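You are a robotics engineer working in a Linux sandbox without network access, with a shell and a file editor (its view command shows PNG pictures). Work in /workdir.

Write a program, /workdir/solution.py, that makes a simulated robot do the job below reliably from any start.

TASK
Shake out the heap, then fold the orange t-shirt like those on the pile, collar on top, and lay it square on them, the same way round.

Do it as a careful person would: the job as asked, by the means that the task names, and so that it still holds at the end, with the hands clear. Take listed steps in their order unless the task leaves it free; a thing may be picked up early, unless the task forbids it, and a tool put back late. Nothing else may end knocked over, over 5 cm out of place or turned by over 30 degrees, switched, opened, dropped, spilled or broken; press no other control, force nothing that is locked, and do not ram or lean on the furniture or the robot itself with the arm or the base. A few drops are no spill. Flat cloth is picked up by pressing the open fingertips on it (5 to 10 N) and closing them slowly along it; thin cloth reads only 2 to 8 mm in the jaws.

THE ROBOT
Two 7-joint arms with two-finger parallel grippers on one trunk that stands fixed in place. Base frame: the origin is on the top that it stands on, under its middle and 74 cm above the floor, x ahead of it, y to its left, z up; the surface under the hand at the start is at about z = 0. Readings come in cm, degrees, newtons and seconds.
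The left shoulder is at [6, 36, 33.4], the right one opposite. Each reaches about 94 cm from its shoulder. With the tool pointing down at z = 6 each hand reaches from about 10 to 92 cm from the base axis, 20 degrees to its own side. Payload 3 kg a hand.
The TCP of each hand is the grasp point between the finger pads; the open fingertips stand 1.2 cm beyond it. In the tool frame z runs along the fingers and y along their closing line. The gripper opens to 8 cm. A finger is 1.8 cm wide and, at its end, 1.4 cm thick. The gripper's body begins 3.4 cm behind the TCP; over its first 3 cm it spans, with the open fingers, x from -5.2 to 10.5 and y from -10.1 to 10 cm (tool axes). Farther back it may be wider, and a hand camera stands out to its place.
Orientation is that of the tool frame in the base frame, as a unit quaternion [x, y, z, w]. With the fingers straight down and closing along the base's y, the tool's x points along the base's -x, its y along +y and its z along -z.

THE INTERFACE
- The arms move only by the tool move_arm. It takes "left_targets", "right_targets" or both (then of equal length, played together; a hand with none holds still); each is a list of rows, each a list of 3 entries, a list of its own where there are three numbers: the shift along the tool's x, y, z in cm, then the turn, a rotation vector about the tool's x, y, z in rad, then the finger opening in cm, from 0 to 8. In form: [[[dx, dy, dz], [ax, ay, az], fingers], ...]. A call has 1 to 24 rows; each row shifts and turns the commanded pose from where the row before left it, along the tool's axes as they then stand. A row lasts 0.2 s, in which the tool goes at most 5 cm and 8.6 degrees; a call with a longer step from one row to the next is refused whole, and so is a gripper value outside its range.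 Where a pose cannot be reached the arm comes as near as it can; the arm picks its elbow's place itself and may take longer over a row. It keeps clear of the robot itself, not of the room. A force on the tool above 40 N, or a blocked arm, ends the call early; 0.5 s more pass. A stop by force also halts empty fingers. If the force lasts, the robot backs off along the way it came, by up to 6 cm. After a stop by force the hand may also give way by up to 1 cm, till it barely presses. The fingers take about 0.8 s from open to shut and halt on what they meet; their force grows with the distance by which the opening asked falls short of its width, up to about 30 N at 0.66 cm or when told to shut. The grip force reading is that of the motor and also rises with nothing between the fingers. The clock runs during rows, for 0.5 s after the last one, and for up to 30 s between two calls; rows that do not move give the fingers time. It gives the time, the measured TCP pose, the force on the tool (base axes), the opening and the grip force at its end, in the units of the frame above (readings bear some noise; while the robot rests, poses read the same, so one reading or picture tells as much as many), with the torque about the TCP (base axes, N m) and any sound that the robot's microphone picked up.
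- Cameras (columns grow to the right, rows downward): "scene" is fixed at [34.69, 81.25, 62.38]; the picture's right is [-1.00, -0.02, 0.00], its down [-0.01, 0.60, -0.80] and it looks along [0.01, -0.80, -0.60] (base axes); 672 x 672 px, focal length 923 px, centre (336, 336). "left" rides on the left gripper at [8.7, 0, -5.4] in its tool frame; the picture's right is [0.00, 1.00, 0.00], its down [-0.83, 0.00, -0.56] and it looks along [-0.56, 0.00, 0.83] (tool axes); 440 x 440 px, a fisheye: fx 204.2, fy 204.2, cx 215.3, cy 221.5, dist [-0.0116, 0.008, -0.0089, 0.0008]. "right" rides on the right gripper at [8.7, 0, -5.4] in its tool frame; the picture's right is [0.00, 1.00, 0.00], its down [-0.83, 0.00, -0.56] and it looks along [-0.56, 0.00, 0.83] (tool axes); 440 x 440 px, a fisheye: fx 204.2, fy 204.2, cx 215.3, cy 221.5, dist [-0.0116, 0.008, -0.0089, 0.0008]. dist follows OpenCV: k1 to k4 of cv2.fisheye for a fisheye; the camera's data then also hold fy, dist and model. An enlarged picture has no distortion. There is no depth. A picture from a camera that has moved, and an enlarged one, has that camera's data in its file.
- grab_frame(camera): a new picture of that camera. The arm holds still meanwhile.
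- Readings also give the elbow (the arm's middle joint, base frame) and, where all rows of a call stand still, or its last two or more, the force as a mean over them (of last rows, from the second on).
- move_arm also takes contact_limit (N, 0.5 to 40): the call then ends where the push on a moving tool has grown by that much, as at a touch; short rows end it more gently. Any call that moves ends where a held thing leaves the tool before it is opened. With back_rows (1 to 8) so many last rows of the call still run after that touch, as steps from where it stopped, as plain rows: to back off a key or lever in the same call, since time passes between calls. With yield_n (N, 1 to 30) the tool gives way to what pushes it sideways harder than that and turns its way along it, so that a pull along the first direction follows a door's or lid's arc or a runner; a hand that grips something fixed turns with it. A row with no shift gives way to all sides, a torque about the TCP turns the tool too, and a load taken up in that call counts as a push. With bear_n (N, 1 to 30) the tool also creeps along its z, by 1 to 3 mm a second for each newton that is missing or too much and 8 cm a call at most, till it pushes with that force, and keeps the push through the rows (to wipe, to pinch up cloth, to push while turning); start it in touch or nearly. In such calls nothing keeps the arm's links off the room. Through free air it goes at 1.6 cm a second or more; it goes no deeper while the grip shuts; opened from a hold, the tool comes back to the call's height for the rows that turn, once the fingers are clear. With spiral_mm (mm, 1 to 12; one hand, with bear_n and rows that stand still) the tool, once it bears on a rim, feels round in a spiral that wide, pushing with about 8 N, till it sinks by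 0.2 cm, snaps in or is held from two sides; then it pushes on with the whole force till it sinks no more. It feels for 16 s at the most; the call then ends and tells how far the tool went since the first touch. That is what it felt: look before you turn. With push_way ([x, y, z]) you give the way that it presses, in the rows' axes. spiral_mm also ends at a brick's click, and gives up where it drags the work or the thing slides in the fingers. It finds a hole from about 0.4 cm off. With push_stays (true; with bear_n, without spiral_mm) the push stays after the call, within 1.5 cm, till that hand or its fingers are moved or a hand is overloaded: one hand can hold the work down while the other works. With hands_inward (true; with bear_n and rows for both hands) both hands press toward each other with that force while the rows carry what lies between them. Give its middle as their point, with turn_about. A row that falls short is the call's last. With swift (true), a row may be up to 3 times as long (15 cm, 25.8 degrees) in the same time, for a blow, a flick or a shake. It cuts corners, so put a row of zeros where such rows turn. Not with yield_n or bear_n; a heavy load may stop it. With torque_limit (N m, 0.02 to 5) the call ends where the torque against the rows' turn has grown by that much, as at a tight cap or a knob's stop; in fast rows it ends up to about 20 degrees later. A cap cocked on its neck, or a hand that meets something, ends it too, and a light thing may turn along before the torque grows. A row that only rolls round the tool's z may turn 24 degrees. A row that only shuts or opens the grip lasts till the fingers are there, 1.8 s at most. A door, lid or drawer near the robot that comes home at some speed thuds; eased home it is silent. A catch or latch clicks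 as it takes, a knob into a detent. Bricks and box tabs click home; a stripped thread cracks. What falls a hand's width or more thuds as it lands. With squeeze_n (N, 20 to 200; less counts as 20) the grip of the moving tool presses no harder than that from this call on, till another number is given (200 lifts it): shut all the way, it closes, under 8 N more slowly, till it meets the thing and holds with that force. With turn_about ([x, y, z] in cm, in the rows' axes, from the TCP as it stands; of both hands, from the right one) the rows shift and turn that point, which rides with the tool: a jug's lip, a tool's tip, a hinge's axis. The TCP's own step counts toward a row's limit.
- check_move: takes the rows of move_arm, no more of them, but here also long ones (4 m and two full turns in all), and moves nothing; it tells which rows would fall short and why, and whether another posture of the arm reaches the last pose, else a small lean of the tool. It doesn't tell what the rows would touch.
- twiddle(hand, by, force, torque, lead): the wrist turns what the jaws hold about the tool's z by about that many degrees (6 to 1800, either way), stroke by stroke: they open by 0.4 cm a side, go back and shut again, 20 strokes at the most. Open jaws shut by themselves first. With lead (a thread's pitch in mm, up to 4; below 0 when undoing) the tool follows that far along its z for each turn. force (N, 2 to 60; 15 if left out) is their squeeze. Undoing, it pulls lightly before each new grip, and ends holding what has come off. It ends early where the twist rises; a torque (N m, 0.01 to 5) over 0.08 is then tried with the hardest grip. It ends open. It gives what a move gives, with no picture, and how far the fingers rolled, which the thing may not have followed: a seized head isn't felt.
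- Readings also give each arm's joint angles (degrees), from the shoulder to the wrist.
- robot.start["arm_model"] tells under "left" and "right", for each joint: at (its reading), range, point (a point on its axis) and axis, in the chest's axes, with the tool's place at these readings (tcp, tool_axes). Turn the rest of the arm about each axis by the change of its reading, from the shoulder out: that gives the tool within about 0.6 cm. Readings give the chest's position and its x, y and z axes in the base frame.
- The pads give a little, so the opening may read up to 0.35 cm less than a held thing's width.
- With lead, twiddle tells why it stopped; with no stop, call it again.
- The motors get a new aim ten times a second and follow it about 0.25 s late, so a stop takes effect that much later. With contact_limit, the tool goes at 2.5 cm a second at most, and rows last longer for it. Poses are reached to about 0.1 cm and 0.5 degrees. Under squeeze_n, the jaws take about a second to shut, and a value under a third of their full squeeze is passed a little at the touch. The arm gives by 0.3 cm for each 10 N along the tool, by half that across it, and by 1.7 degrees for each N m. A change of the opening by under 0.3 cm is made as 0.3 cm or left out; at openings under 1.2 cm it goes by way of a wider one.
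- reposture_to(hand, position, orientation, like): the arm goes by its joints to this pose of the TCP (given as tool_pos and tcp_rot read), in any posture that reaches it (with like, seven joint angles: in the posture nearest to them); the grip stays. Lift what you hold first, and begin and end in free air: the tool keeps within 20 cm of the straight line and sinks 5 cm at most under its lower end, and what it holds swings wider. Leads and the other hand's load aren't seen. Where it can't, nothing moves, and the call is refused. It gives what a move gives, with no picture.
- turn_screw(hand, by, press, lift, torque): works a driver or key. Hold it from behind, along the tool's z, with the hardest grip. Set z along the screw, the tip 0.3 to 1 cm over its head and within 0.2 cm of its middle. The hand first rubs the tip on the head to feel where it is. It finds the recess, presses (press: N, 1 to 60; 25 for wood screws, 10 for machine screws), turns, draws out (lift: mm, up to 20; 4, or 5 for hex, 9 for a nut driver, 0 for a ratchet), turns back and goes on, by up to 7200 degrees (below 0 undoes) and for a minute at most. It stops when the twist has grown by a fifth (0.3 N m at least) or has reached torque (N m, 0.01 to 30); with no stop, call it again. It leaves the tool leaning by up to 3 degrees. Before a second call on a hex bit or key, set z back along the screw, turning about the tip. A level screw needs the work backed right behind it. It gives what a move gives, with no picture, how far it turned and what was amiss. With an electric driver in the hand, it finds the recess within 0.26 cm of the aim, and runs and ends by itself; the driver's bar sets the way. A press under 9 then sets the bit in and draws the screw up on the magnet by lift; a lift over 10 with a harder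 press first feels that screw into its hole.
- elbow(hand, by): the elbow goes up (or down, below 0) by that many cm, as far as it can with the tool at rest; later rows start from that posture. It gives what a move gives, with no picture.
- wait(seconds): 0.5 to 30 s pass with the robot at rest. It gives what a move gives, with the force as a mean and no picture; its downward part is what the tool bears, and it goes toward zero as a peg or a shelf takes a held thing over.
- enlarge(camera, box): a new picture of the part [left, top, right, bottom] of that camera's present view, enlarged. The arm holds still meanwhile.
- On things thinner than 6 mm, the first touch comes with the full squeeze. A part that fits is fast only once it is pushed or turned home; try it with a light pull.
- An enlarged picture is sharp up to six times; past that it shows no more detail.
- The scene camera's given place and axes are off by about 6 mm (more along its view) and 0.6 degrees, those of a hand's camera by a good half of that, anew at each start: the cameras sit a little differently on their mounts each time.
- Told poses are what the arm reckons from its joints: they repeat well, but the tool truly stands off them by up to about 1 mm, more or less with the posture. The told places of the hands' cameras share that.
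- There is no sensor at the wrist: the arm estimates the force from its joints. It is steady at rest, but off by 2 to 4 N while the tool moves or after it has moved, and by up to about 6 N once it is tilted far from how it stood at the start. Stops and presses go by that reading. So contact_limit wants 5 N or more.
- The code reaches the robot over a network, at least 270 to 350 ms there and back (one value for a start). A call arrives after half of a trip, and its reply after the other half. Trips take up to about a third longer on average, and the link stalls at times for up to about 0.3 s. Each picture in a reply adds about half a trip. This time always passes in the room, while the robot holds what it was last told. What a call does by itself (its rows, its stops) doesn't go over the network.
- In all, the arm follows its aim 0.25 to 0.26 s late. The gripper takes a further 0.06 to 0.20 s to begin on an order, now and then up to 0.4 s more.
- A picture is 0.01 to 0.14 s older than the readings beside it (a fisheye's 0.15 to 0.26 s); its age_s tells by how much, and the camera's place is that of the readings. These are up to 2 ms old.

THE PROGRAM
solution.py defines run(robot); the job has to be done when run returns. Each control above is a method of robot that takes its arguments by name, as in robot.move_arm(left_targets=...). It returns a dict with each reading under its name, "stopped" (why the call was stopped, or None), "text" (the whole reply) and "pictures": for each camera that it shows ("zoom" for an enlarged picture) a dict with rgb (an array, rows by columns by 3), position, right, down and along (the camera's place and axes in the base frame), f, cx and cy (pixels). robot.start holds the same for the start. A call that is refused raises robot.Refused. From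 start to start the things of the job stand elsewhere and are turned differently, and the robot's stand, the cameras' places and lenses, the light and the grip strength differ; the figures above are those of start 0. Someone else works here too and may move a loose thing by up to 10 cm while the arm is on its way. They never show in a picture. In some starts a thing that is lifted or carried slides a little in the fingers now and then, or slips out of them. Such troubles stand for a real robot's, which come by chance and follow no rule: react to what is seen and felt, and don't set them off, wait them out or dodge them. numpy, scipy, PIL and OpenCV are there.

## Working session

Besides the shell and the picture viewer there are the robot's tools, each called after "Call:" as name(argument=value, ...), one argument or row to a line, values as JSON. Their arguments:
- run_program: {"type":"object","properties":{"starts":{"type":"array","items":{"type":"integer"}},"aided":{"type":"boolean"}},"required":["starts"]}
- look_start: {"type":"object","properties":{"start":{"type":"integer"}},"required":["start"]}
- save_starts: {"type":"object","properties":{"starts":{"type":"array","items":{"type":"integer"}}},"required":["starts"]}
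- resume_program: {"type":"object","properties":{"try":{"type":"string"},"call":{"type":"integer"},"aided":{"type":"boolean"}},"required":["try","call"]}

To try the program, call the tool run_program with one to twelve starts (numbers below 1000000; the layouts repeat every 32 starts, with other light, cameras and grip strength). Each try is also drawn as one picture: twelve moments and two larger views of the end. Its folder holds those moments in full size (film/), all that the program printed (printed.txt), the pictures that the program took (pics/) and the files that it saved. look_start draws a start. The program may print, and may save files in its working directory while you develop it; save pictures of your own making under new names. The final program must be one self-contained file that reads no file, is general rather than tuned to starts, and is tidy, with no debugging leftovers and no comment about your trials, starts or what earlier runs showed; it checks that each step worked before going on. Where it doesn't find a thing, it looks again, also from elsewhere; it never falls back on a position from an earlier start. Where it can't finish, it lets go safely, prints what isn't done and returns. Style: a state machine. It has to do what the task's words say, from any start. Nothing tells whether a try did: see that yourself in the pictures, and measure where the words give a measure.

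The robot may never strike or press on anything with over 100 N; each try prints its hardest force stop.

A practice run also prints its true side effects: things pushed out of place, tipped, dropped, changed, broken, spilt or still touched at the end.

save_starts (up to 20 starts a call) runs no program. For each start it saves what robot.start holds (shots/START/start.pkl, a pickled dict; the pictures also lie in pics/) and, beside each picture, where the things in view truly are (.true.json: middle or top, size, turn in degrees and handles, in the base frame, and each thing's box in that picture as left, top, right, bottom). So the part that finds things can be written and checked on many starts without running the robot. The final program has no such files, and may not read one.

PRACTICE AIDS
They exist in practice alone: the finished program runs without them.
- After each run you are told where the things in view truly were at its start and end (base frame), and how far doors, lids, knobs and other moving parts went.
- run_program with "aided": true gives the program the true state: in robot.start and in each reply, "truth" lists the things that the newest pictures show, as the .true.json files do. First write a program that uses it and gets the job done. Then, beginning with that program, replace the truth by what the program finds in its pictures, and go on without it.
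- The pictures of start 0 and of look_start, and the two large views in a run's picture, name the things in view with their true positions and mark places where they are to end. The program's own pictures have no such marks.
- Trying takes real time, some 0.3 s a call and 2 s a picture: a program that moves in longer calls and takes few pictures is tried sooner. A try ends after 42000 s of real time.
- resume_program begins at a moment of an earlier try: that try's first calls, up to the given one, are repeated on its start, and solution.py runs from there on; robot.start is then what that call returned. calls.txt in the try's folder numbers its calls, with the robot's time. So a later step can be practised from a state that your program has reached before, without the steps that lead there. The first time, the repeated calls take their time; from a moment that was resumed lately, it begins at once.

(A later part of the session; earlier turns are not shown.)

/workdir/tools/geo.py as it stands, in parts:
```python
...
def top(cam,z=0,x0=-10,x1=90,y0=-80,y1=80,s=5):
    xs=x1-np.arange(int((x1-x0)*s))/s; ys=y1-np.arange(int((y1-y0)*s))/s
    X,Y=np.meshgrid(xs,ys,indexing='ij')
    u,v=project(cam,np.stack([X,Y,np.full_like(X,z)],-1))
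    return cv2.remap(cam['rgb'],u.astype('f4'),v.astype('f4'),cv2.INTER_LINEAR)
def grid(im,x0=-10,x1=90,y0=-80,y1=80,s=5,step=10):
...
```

View /workdir/viz/a.png

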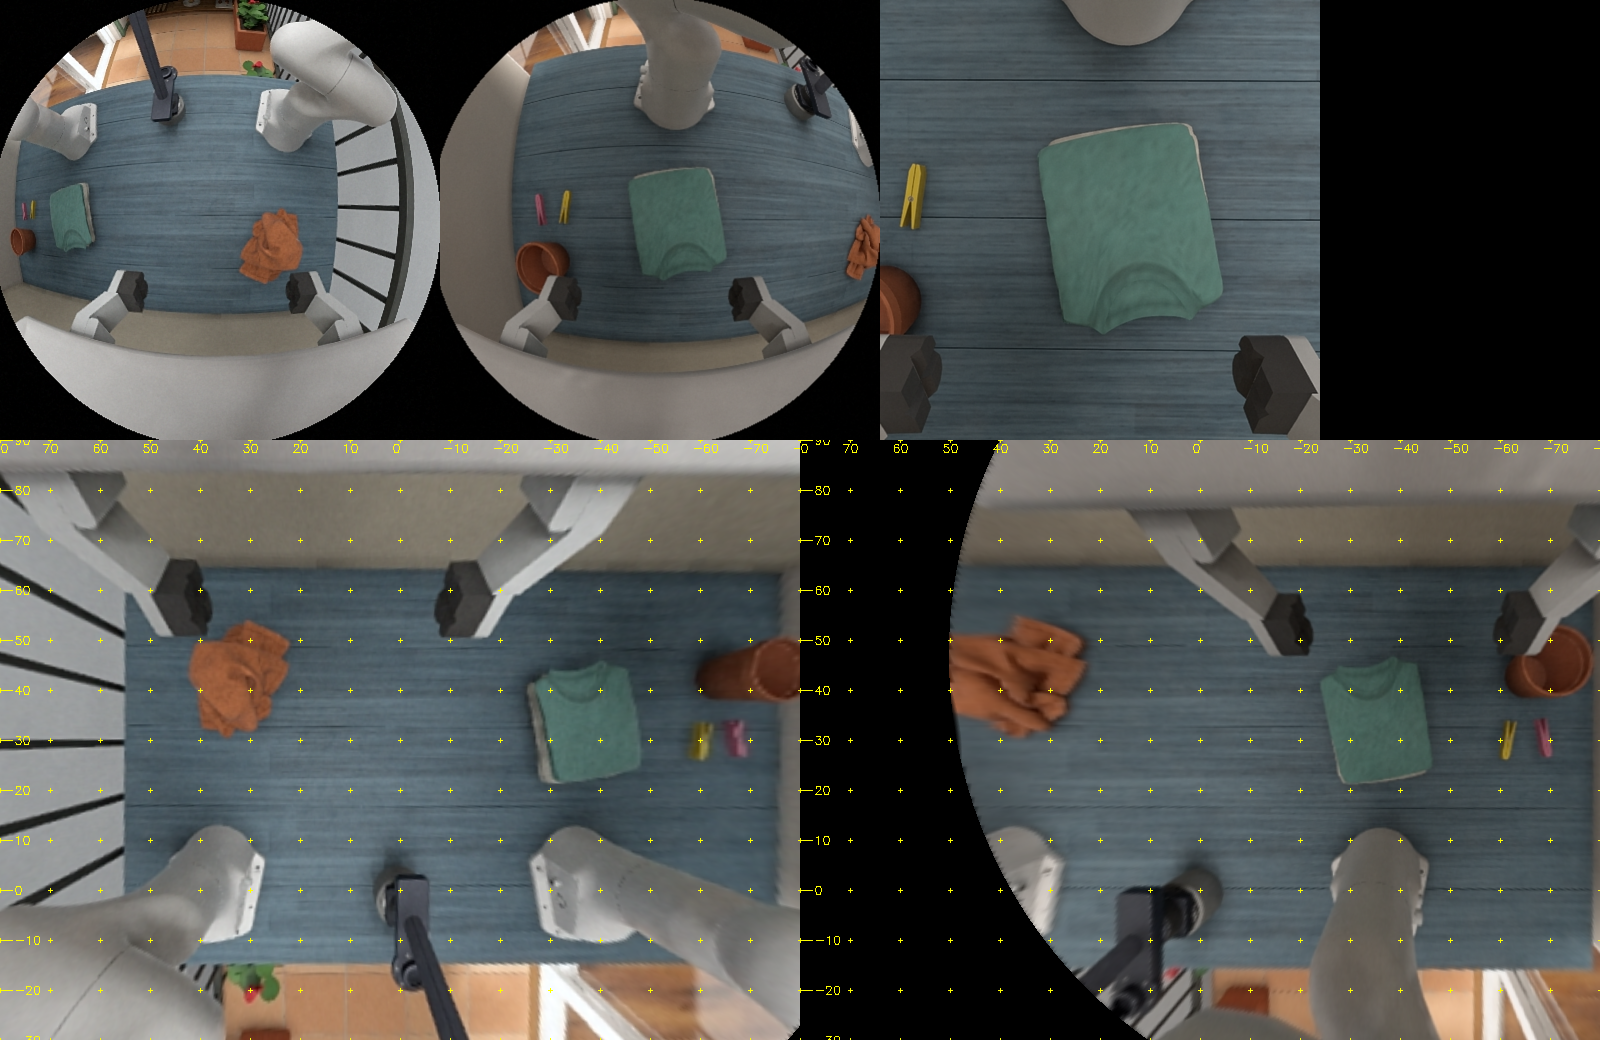

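```bash
cd /workdir
cat > tools/dev.py <<'E'
import numpy as np, os, time, pickle, sys, cv2
from scipy.spatial.transform import Rotation as Rot
from geo import *
np.set_printoptions(precision=1,suppress=True,linewidth=200)
DOWN = np.array([[-1.,0,0],[0,1,0],[0,0,-1]])
def rz(a): return Rot.from_euler('z',a,degrees=True).as_matrix()
def ry(a): return Rot.from_euler('y',a,degrees=True).as_matrix()
def rx(a): return Rot.from_euler('x',a,degrees=True).as_matrix()
def ori(yaw=0., pitch=0., roll=0.): return rz(yaw)@ry(pitch)@rx(roll)@DOWN
def look_ori(pos,target,yaw=None):
    d=np.array(target,float)-pos; d/=np.linalg.norm(d)
    if yaw is None: yaw=np.degrees(np.arctan2(d[1],d[0]))
    el=np.degrees(np.arccos(-d[2]))
    return ori(yaw,34.1-el)
CAM=np.array([8.7,0,-5.4])
class Bot:
    def __init__(s, robot):
        s.r=robot; s.last=robot.start; s.pics=[]; s.truth=robot.start.get('truth'); s.t0=time.time()
        if 'left_tool_pos' not in s.last: s.last=robot.wait(seconds=0.5)
        s.g={h:(8. if s.last[h+'_finger_gap']>7 else 0. if s.last[h+'_finger_gap']<2.0 else s.last[h+'_finger_gap']) for h in ('left','right')}
    def pose(s,h):
        return np.array(s.last[h+'_tool_pos']), Rot.from_quat(s.last[h+'_tcp_rot']).as_matrix()
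    def info(s,tag=''):
        L=s.last
        print(f"{tag} t={L['time_s']} real={time.time()-s.t0:.0f}", *[f"{h[0]}: {np.array(L[h+'_tool_pos'])} F{np.array(L[h+'_contact_force'])} gap {L[h+'_finger_gap']}" for h in ('left','right')], L['stopped'] or '')
        for l in L['text'].split('\n'):
            if not any(l.startswith(k) for k in ('time_s','left_','right_','chest','left joints','right joints')): print('    |',l[:220])
    def play(s, poses, **kw):
        """poses: {hand:[(p,R,g),...]}"""
        n=len(next(iter(poses.values())))
        cur={h:s.pose(h) for h in poses}
        for i in range(0,n,24):
            a={}
            for h,ps in poses.items():
                p0,R0=cur[h]; rows=[]
                for p,R,g in ps[i:i+24]:
                    rows.append([(R0.T@(p-p0)).tolist(),Rot.from_matrix(R0.T@R).as_rotvec().tolist(),float(g)]); p0,R0=p,R; s.g[h]=g
                cur[h]=(p0,R0); a[h+'_targets']=rows
            s.last=s.r.move_arm(**a,**kw)
            if s.last['stopped']: break
        return s.last
    def path(s, wps, v=4.5, w=8., **kw):
        """wps: list of {hand:(p,R,g)} ; None keeps"""
        hands=sorted({h for w_ in wps for h in w_ if h in ('left','right')})
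        cur={h:(*s.pose(h),s.g[h]) for h in hands}; out={h:[] for h in hands}
        for wp in wps:
            nxt={}
            for h in hands:
                t=tuple(wp.get(h,(None,)))+(None,None)
                nxt[h]=tuple(cur[h][i] if t[i] is None else (np.array(t[i],float) if i<2 else t[i]) for i in range(3))
            vv=wp.get('v',v)
            n=wp.get('n') or int(np.ceil(max([1]+[max(np.linalg.norm(nxt[h][0]-cur[h][0])/vv,np.degrees(Rot.from_matrix(cur[h][1].T@nxt[h][1]).magnitude())/w) for h in hands])))
            for h in hands:
                rv=Rot.from_matrix(cur[h][1].T@nxt[h][1]).as_rotvec()
                for i in range(1,n+1):
                    f=i/n; g=nxt[h][2] if not wp.get('ramp') else cur[h][2]+(nxt[h][2]-cur[h][2])*f
                    out[h].append((cur[h][0]+(nxt[h][0]-cur[h][0])*f,cur[h][1]@Rot.from_rotvec(rv*f).as_matrix(),g))
            cur=nxt
        return s.play(out,**kw)
    def go(s,v=4.5,kw={},**wp): return s.path([wp],v=v,**kw)
    def snap(s,c,tag=''):
        r=s.r.grab_frame(camera=c); p=r['pictures'][c]; p['tag']=tag; s.truth=p['truth']=r.get('truth'); s.pics.append(p)
        pickle.dump(s.pics,open('pics.pkl','wb')); return p
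    def shirt(s):
        for t in s.truth or []:
            if t['name'].startswith('orange'): return t
    def pinch(s, hands, z=1.4, force=7, n=10, open_=None):
        """hands: {h:(xy,R)} already above"""
        s.path([{h:([*xy,z+0.6],R) for h,(xy,R) in hands.items()}],v=2.5)
        s.info('low')
        s.path([{**{h:(None,) for h in hands},'n':4},{**{h:(None,None,0) for h in hands},'n':n,'ramp':1},{**{h:(None,) for h in hands},'n':2}],bear_n=force)
        s.info('pinched')
    def look(s,h,campos,target,tag='',yaw=None,**other):
        R=look_ori(np.array(campos,float),target,yaw)
        s.go(**{h:(np.array(campos)-R@CAM,R)},**other); s.info('look'); return s.snap(h,tag)
E
cat > tools/show.py <<'E'
import sys,pickle,glob,numpy as np,cv2
sys.path.insert(0,'/workdir/tools')
from geo import *
# show.py [run] [mode raw|top] [idx...]
run=sorted(glob.glob('/workdir/runs/*/pics.pkl'))[-1] if len(sys.argv)<2 or sys.argv[1]=='-' else glob.glob(f'/workdir/runs/{sys.argv[1]}*/pics.pkl')[0]
P=pickle.load(open(run,'rb'));ims=[]
idx=[int(a) for a in sys.argv[2:]] or range(len(P))
for i in idx:
    p=P[i];tag=p.get('tag','')
    if tag.startswith('top'): im=grid(top(p,x0=-5,x1=75,y0=-30,y1=50,s=5.5),x0=-5,x1=75,y0=-30,y1=50,s=5.5)
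    else: im=p['rgb']
    im=cv2.resize(im,(440,440),interpolation=cv2.INTER_AREA).copy();cv2.putText(im,f'{i} {tag}',(5,432),0,0.55,(255,255,0),1);ims.append(im)
c=3 if len(ims)<=9 else 4
c=min(c,len(ims))
while len(ims)%c: ims.append(ims[0]*0)
cv2.imwrite('/workdir/viz/a.png',np.vstack([np.hstack(ims[i:i+c]) for i in range(0,len(ims),c)])[...,::-1]);print(run)
E
cat > solution.py <<'E'
import sys; sys.path.insert(0,'/workdir/tools')
from dev import *
def run(robot):
    b=Bot(robot); T=b.shirt()
    c=np.array(T['centre'])
    b.go(left=([30,35,40],ori(0,0)),right=([35,-10,35],ori(0,0)))
    b.look('left',[c[0]-3,c[1],36],[c[0],c[1],0],'heap',yaw=0)
    q=np.array(T['own_corners'][2][:2])+[-0.5,1.5]
    b.go(left=([30,48,40],ori(0,0)),right=([*q,15],ori(0,0),4))
    b.pinch({'right':(q,ori())})
    b.snap('right','pinched'); b.snap('scene')
    b.go(right=([*q,20],)); b.info(); b.snap('scene')
    b.go(right=([42,0,65],)); b.info()
    b.look('left',[42,42,40],[42,0,35],'hang'); b.snap('scene'); b.snap('right')
    print(b.shirt())
E
```

```text
(no output)
```

Call:
run_program(
  starts=[0],
  aided=true,
)

```text
start 0: the program ran to its end; ended at 30 s after 15 calls; force stops 0; side effects: child tee is still touched; picture: runs/005_start0/film.png
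truly, at the start (base frame, cm): orange t-shirt middle [42.1, 31.9, 3.2], its own corners (two of the hem, then the upper outer ends) [[34.2, 28.2, 0.2], [40.9, 31.9, 0.1], [49.0, 23.3, 0.1], [34.6, 37.5, 0.1]], the middle of its top edge [51.4, 31.3, 0.2], 21% lying open
truly, at the end (base frame, cm): orange t-shirt middle [41.4, 0.1, 38.9], its own corners (two of the hem, then the upper outer ends) [[42.1, 6.0, 16.6], [38.1, 3.7, 32.1], [42.5, 0.0, 63.9], [38.9, -4.1, 19.9]], the middle of its top edge [38.9, 7.1, 42.8], 10% lying open
look t=3.8 real=6 l: [44.1 32.  27. ] F[-0.7 -0.8  1.4] gap 7.99 r: [ 35. -10.  35.] F[-0.2  0.6 -0.8] gap 7.99 
low t=11.0 real=36 l: [30.  47.9 40. ] F[ 0.5  0.  -0.3] gap 7.99 r: [48.5 24.9  1.9] F[-0.2 -0.2  1.7] gap 4.0 
pinched t=16.8 real=123 l: [30.  47.9 40. ] F[ 0.5  0.  -0.4] gap 7.99 r: [48.5 24.9  1.7] F[0.1 1.3 5.6] gap 0.36 
 t=19.8 real=171 l: [30.  47.9 40. ] F[ 0.5  0.1 -0.3] gap 7.99 r: [48.6 24.7 19.6] F[-0.6 -0.8 -0.6] gap 0.36 
 t=23.7 real=215 l: [30.  47.9 40. ] F[ 1.6 -0.5  0.1] gap 7.99 r: [41.9 -0.  64.9] F[ 0.1  0.3 -0.9] gap 0.36 
look t=27.9 real=255 l: [42.  32.3 43. ] F[1.2 0.2 1.4] gap 7.99 r: [41.8 -0.  65. ] F[ 0.5  0.5 -0.5] gap 0.36 
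{'name': 'orange t-shirt', 'centre': [41.4, 0.2, 38.9], 'corners': [[37.8, -6.6, 19.6], [50.0, -2.8, 24.5], [41.5, 8.1, 18.9], [36.8, 7.3, 37.7]], 'top_z': 65.1, 'own_corners': [[42.1, 6.1, 16.6], [38.1, 3.8, 32.1], [42.5, 0.0, 63.9], [38.8, -4.0, 19.9]], 'lies_open': 0.1, 'neck': [38.9, 7.1, 42.8]}
```

```bash
cd /workdir; python3 tools/show.py
```

```text
/workdir/runs/005_start0/pics.pkl
```

View /workdir/viz/a.png

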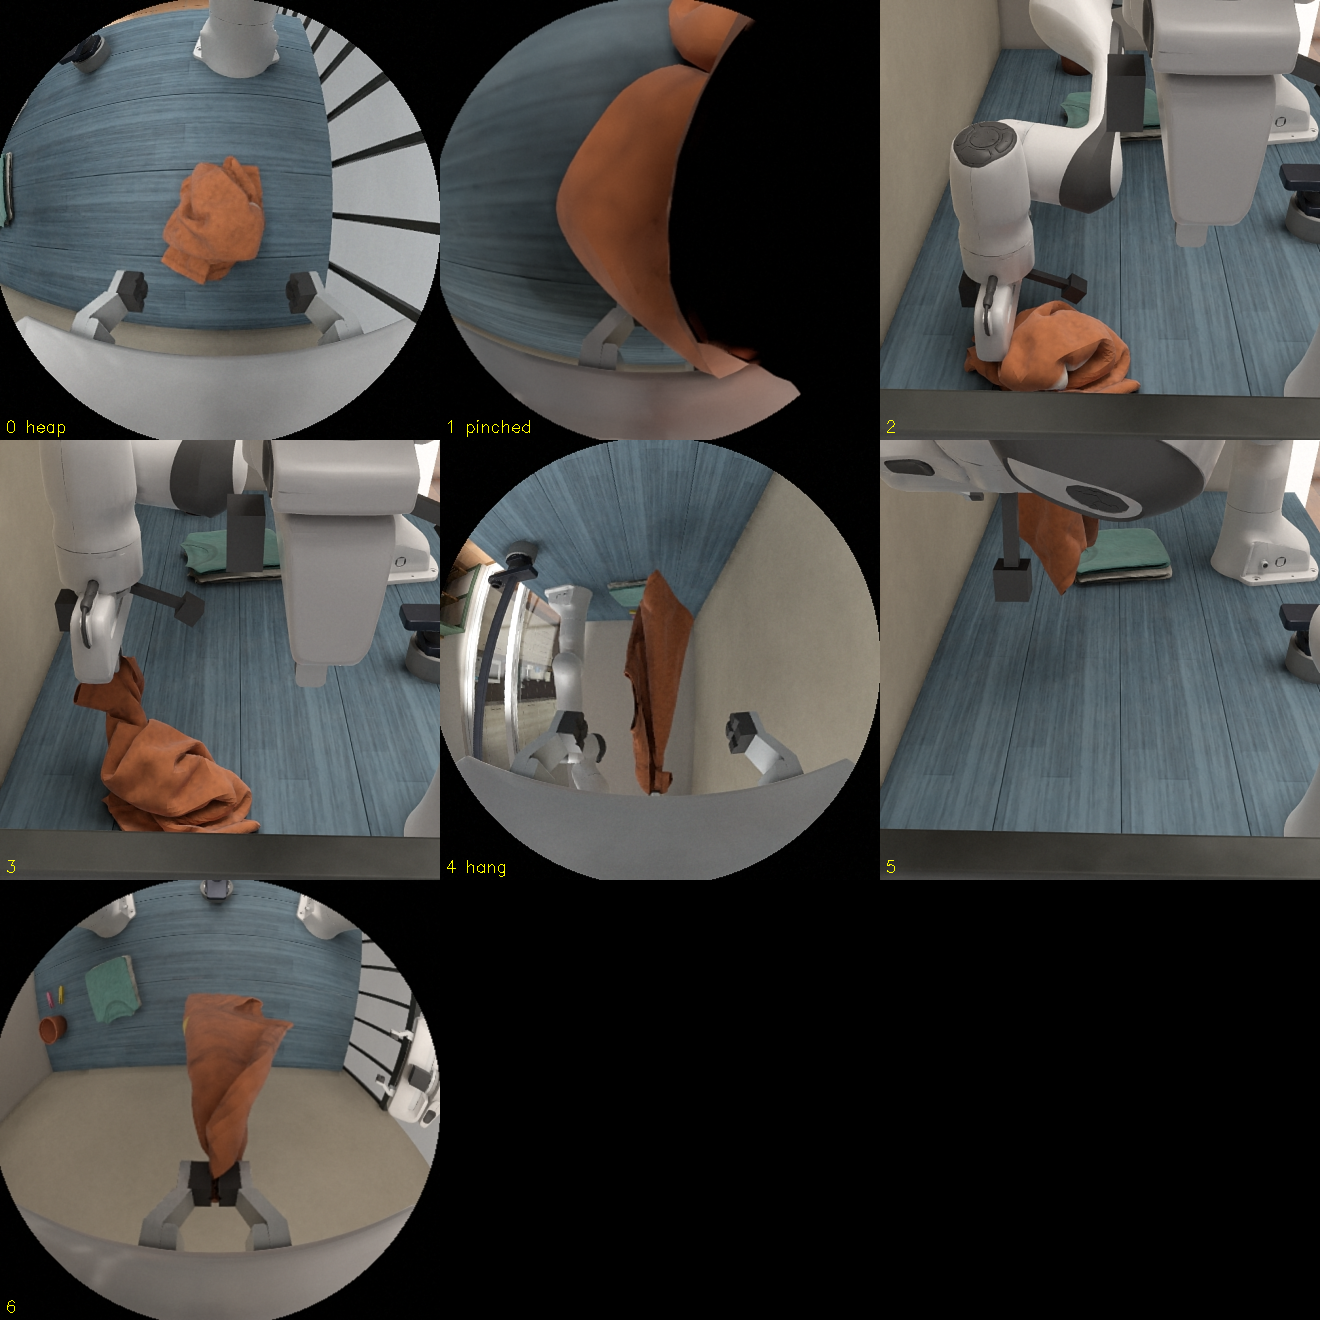

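Call:
resume_program(
  try="005_start0",
  call=12,
  aided=true,
)

```text
start 0: the program ran to its end; ended at 46 s after 15 calls; force stops 0; side effects: child tee is still touched; picture: runs/006_start0/film.png
truly, at the start (base frame, cm): orange t-shirt middle [42.1, 31.9, 3.2], its own corners (two of the hem, then the upper outer ends) [[34.2, 28.2, 0.2], [40.9, 31.9, 0.1], [49.0, 23.3, 0.1], [34.6, 37.5, 0.1]], the middle of its top edge [51.4, 31.3, 0.2], 21% lying open
truly, at the end (base frame, cm): orange t-shirt middle [42.0, -0.3, 38.9], its own corners (two of the hem, then the upper outer ends) [[40.4, -5.9, 16.5], [44.3, -4.4, 32.0], [41.1, 0.4, 63.8], [45.2, 3.2, 19.9]], the middle of its top edge [42.6, -7.6, 42.8], 10% lying open
look t=29.2 real=11 l: [40.5 25.1 38.1] F[-0.3 -0.3  2.1] gap 7.99 r: [41.8 -0.  65. ] F[ 0.3  0.5 -0.5] gap 0.36 
[[42.1, 6.0, 16.6], [38.1, 3.7, 32.1], [42.5, 0.0, 63.9], [38.9, -4.1, 19.9]]
[[36.2, 2.4, 16.5], [37.1, -1.8, 32.0], [42.3, 0.5, 63.9], [44.7, -3.7, 19.8]]
[[36.3, -2.5, 16.5], [40.0, -4.7, 32.0], [41.8, 0.8, 63.8], [46.5, -0.5, 19.8]]
[[40.4, -6.0, 16.6], [44.4, -4.4, 32.0], [41.1, 0.4, 63.9], [45.1, 3.2, 19.9]]
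 t=40.0 real=226 l: [40.5 25.1 38.1] F[1.1 0.1 2.1] gap 7.99 r: [41.8  0.  65. ] F[-0.6 -0.6 -0.2] gap 0.32 
 t=43.4 real=255 l: [44.6 16.7 23.6] F[ 0.4 -0.4  2.3] gap 7.99 r: [41.9  0.  65. ] F[-0.9  0.2  0.2] gap 0.32 stopped in row 5 (left hand): the arm was blocked (forearm on something outside); the commanded pose is now the measured one
    | the left forearm leant on something, up to 250 N
    | hardest press of base, trunk or arm so far: 34 N
    | stops so far: 1
    | stopped in row 5 (left hand): the arm was blocked (forearm on something outside); the commanded pose is now the measured one
[45.2  3.1 19.9]
 t=45.5 real=273 l: [45.  11.  22.6] F[ 2.  -0.2  1.8] gap 7.99 r: [41.8 -0.  65. ] F[-0.6  0.3 -0.2] gap 0.32 stopped in row 4 (left hand): the arm was blocked (forearm on something outside); the commanded pose is now the measured one
    | the left forearm leant on something, up to 38 N
    | hardest press of base, trunk or arm so far: 34 N
    | stops so far: 2
    | stopped in row 4 (left hand): the arm was blocked (forearm on something outside); the commanded pose is now the measured one
[[40.3, -5.9, 16.5], [44.3, -4.4, 32.0], [41.1, 0.4, 63.8], [45.1, 3.2, 19.9]]
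```

```bash
cd /workdir; cat /tmp/load.txt; python3 tools/show.py; cat runs/006*/calls.txt | tr '\n' ';'
```

```text
0.00 0.01 0.00 2/130 1290
0.00 0.00 0.00 2/130 1292
0.00 0.00 0.00 1/130 1294
0.00 0.00 0.00 1/130 1296
0.04 0.01 0.00 1/129 1298
0.02 0.01 0.00 1/128 1301
0.01 0.01 0.00 1/128 1303
0.00 0.00 0.00 2/128 1306
/workdir/runs/006_start0/pics.pkl
1 1.9 s move_arm;2 3.8 s move_arm;3 4.1 s grab_frame;4 8.2 s move_arm;5 11.0 s move_arm;6 16.8 s move_arm;7 17.2 s grab_frame;8 17.7 s grab_frame;9 19.8 s move_arm;10 20.2 s grab_frame;11 23.7 s move_arm;12 27.9 s move_arm;13 29.2 s move_arm;14 29.6 s grab_frame;15 31.3 s move_arm;16 32.8 s wait;17 33.2 s grab_frame;18 34.9 s move_arm;19 36.4 s wait;20 36.8 s grab_frame;21 38.4 s move_arm;22 40.0 s wait;23 40.4 s grab_frame;24 43.4 s move_arm;25 43.7 s grab_frame;26 45.5 s move_arm;27 46.0 s grab_frame;
```

View /workdir/viz/a.png

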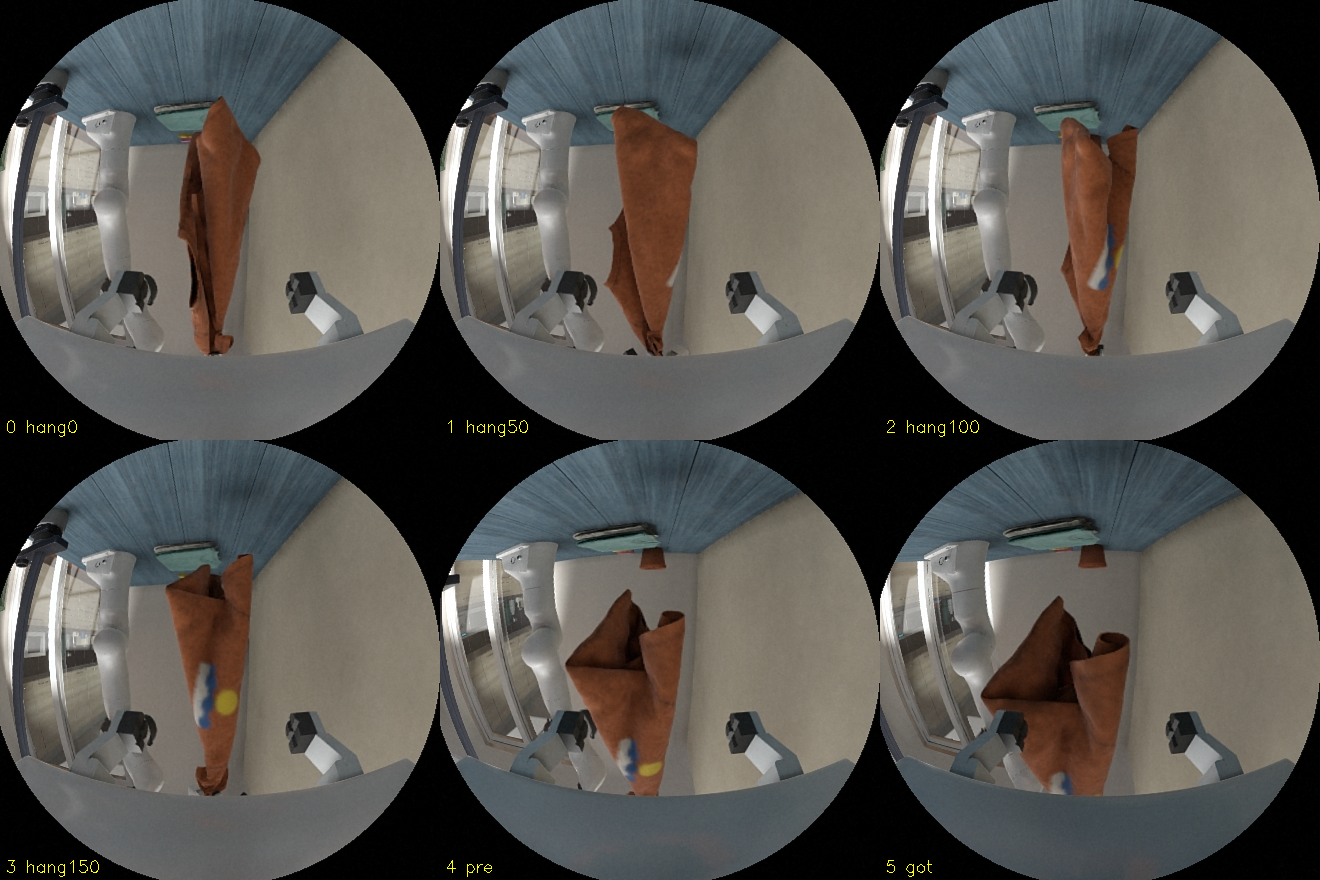

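```bash
cd /workdir; ls runs/006*/film
```

```text
00_0s.png
01_8s.png
02_8s.png
03_17s.png
04_24s.png
05_29s.png
06_29s.png
07_35s.png
08_40s.png
09_45s.png
10_45s.png
11_46s.png
```

View /workdir/runs/006_start0/film.png

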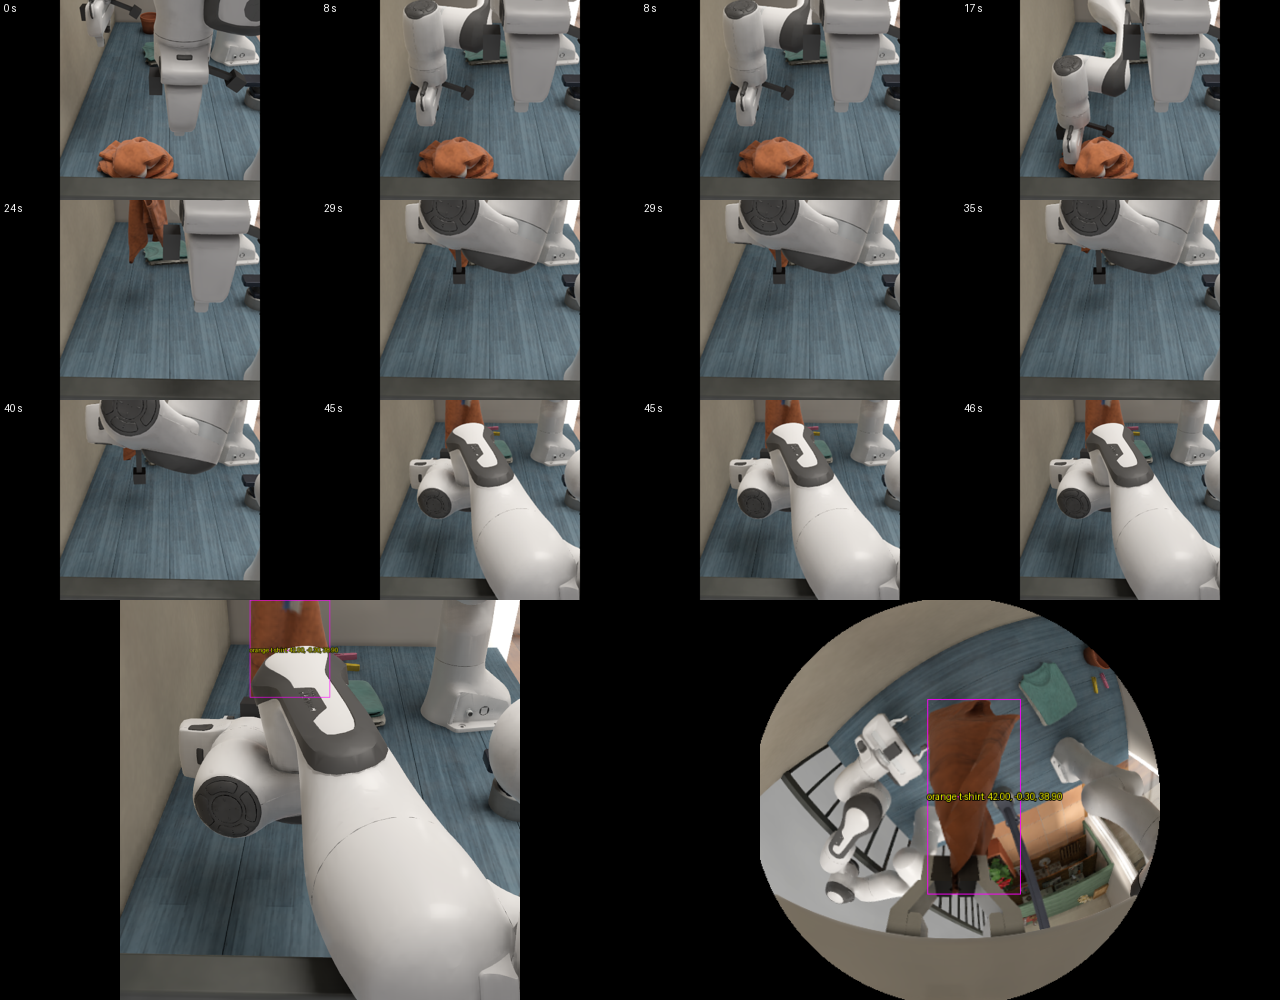

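```bash
cd /workdir
python3 - <<'E'
s=open('tools/dev.py').read()
s=s.replace("""            s.last=s.r.move_arm(**a,**kw)
""","""            s.last=s.r.move_arm(**a,**kw)
            open('log.txt','a').write(repr({k:v for k,v in s.last.items() if k not in('text','pictures','truth')})+'\\n')
""")
s=s.replace("    def look(s","""    def qpinch(s, hands, z=2.2, force=7, n=5, pre=[]):
        s.path(pre+[{h:([*xy,z],R) for h,(xy,R) in hands.items()}],v=4.8)
        s.path([{**{h:(None,) for h in hands},'n':2},{**{h:(None,None,0) for h in hands},'n':n,'ramp':1}],bear_n=force)
        s.info('pinched')
    def look(s""")
open('tools/dev.py','w').write(s)
E
cat > tools/show.py <<'E'
import sys,pickle,glob,numpy as np,cv2
sys.path.insert(0,'/workdir/tools')
from geo import *
# show.py runprefix[,runprefix..] [idx...]
runs=[sorted(glob.glob('/workdir/runs/*/pics.pkl'))[-1]] if len(sys.argv)<2 or sys.argv[1]=='-' else [f for r in sys.argv[1].split(',') for f in sorted(glob.glob(f'/workdir/runs/{r}*/pics.pkl'))]
ims=[]
for run in runs:
  P=pickle.load(open(run,'rb'))
  idx=[int(a) for a in sys.argv[2:]] or range(len(P))
  for i in idx:
    if i>=len(P): continue
    p=P[i];tag=p.get('tag','')
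    if tag.startswith('top'):
        k=dict(x0=0,x1=70,y0=-28,y1=42,s=440/70)
        im=grid(top(p,z=0.5,**k),**k)
        for t in p.get('truth') or []:
            if t['name'].startswith('orange'):
                for n,c in zip(('H0','H1','A','B','N'),t['own_corners']+[t['neck']]):
                    q=(int((k['y1']-c[1])*k['s']),int((k['x1']-c[0])*k['s']));cv2.circle(im,q,2,(255,255,255),-1);cv2.putText(im,n,q,0,0.4,(255,255,255),1)
    else: im=p['rgb']
    im=cv2.resize(im,(440,440),interpolation=cv2.INTER_AREA).copy();cv2.putText(im,f'{run.split("/")[-2]} {i} {tag}',(35,432),0,0.5,(255,255,0),1);ims.append(im)
c=3 if len(ims) in (3,5,6,9) else 4
c=min(c,len(ims))
while len(ims)%c: ims.append(ims[0]*0)
cv2.imwrite('/workdir/viz/a.png',np.vstack([np.hstack(ims[i:i+c]) for i in range(0,len(ims),c)])[...,::-1]);print(runs)
E
cat > solution.py <<'E'
import sys; sys.path.insert(0,'/workdir/tools')
from dev import *
def run(robot):
    b=Bot(robot); T=b.shirt()
    c=np.array(T['centre']); wall=c[0]+21; X=min(38,wall-20)
    A=np.array(T['own_corners'][2][:2]); d=c[:2]-A; d/=np.linalg.norm(d); q=A+1.5*d
    yaw=np.degrees(np.arctan2(d[1],d[0]))-90
    R=ori(yaw+90)
    b.qpinch({'right':(q,R)},pre=[{'left':([28,45,45],),'right':([*q,14],R,4)}])
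    b.path([{'right':([q[0]-3,q[1]-3,25],)},{'right':([X,22,55],ori(90))},{'right':([X,20,44],)},{'right':([X,-18,10],)}],v=4.8); b.info('dragged')
    b.look('left',[X-4,16,48],[X,12,0],'top drag',yaw=0); T=b.shirt(); print(T['own_corners'])
    B=np.array(T['own_corners'][3][:2]); q=B+[0,-1.5]
    b.qpinch({'left':(q,ori(-90))},z=2.8,pre=[{'left':([*q,12],ori(-90),4)}])
    b.path([{'left':([X,25,48],),'right':([X,-14,48],)},{'left':([X,26,50],),'right':([X,-15,50],)}],v=4.8); b.info('up'); b.snap('scene','up');print(b.shirt()['own_corners'])
    b.path([{'left':([X+dx,26,50+dz],),'right':([X+dx,-15,50+dz],),'n':1} for dx,dz in ((0,8),(0,-3),(0,-3),(0,8),(0,-3),(0,-3),(0,0))],swift=True); b.info('shaken'); b.snap('scene','shaken');print(b.shirt()['own_corners'])
    x1=min(wall-8,58)
    b.path([{'left':([x1-38,26,42],),'right':([x1-38,-15,42],)},{'left':([x1-37,26,34],),'right':([x1-37,-15,34],)},{'left':([x1,26,3],),'right':([x1,-15,3],)},{'left':(None,None,4),'right':(None,None,4),'n':3},{'left':([x1-4,26,15],),'right':([x1-4,-15,15],)}],v=4.8); b.info('laid')
    b.look('left',[x1-22,8,50],[x1-18,8,0],'top laid',yaw=0,right=([30,-35,35],ori())); print(b.shirt())
E
```

```text
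(no output)
```

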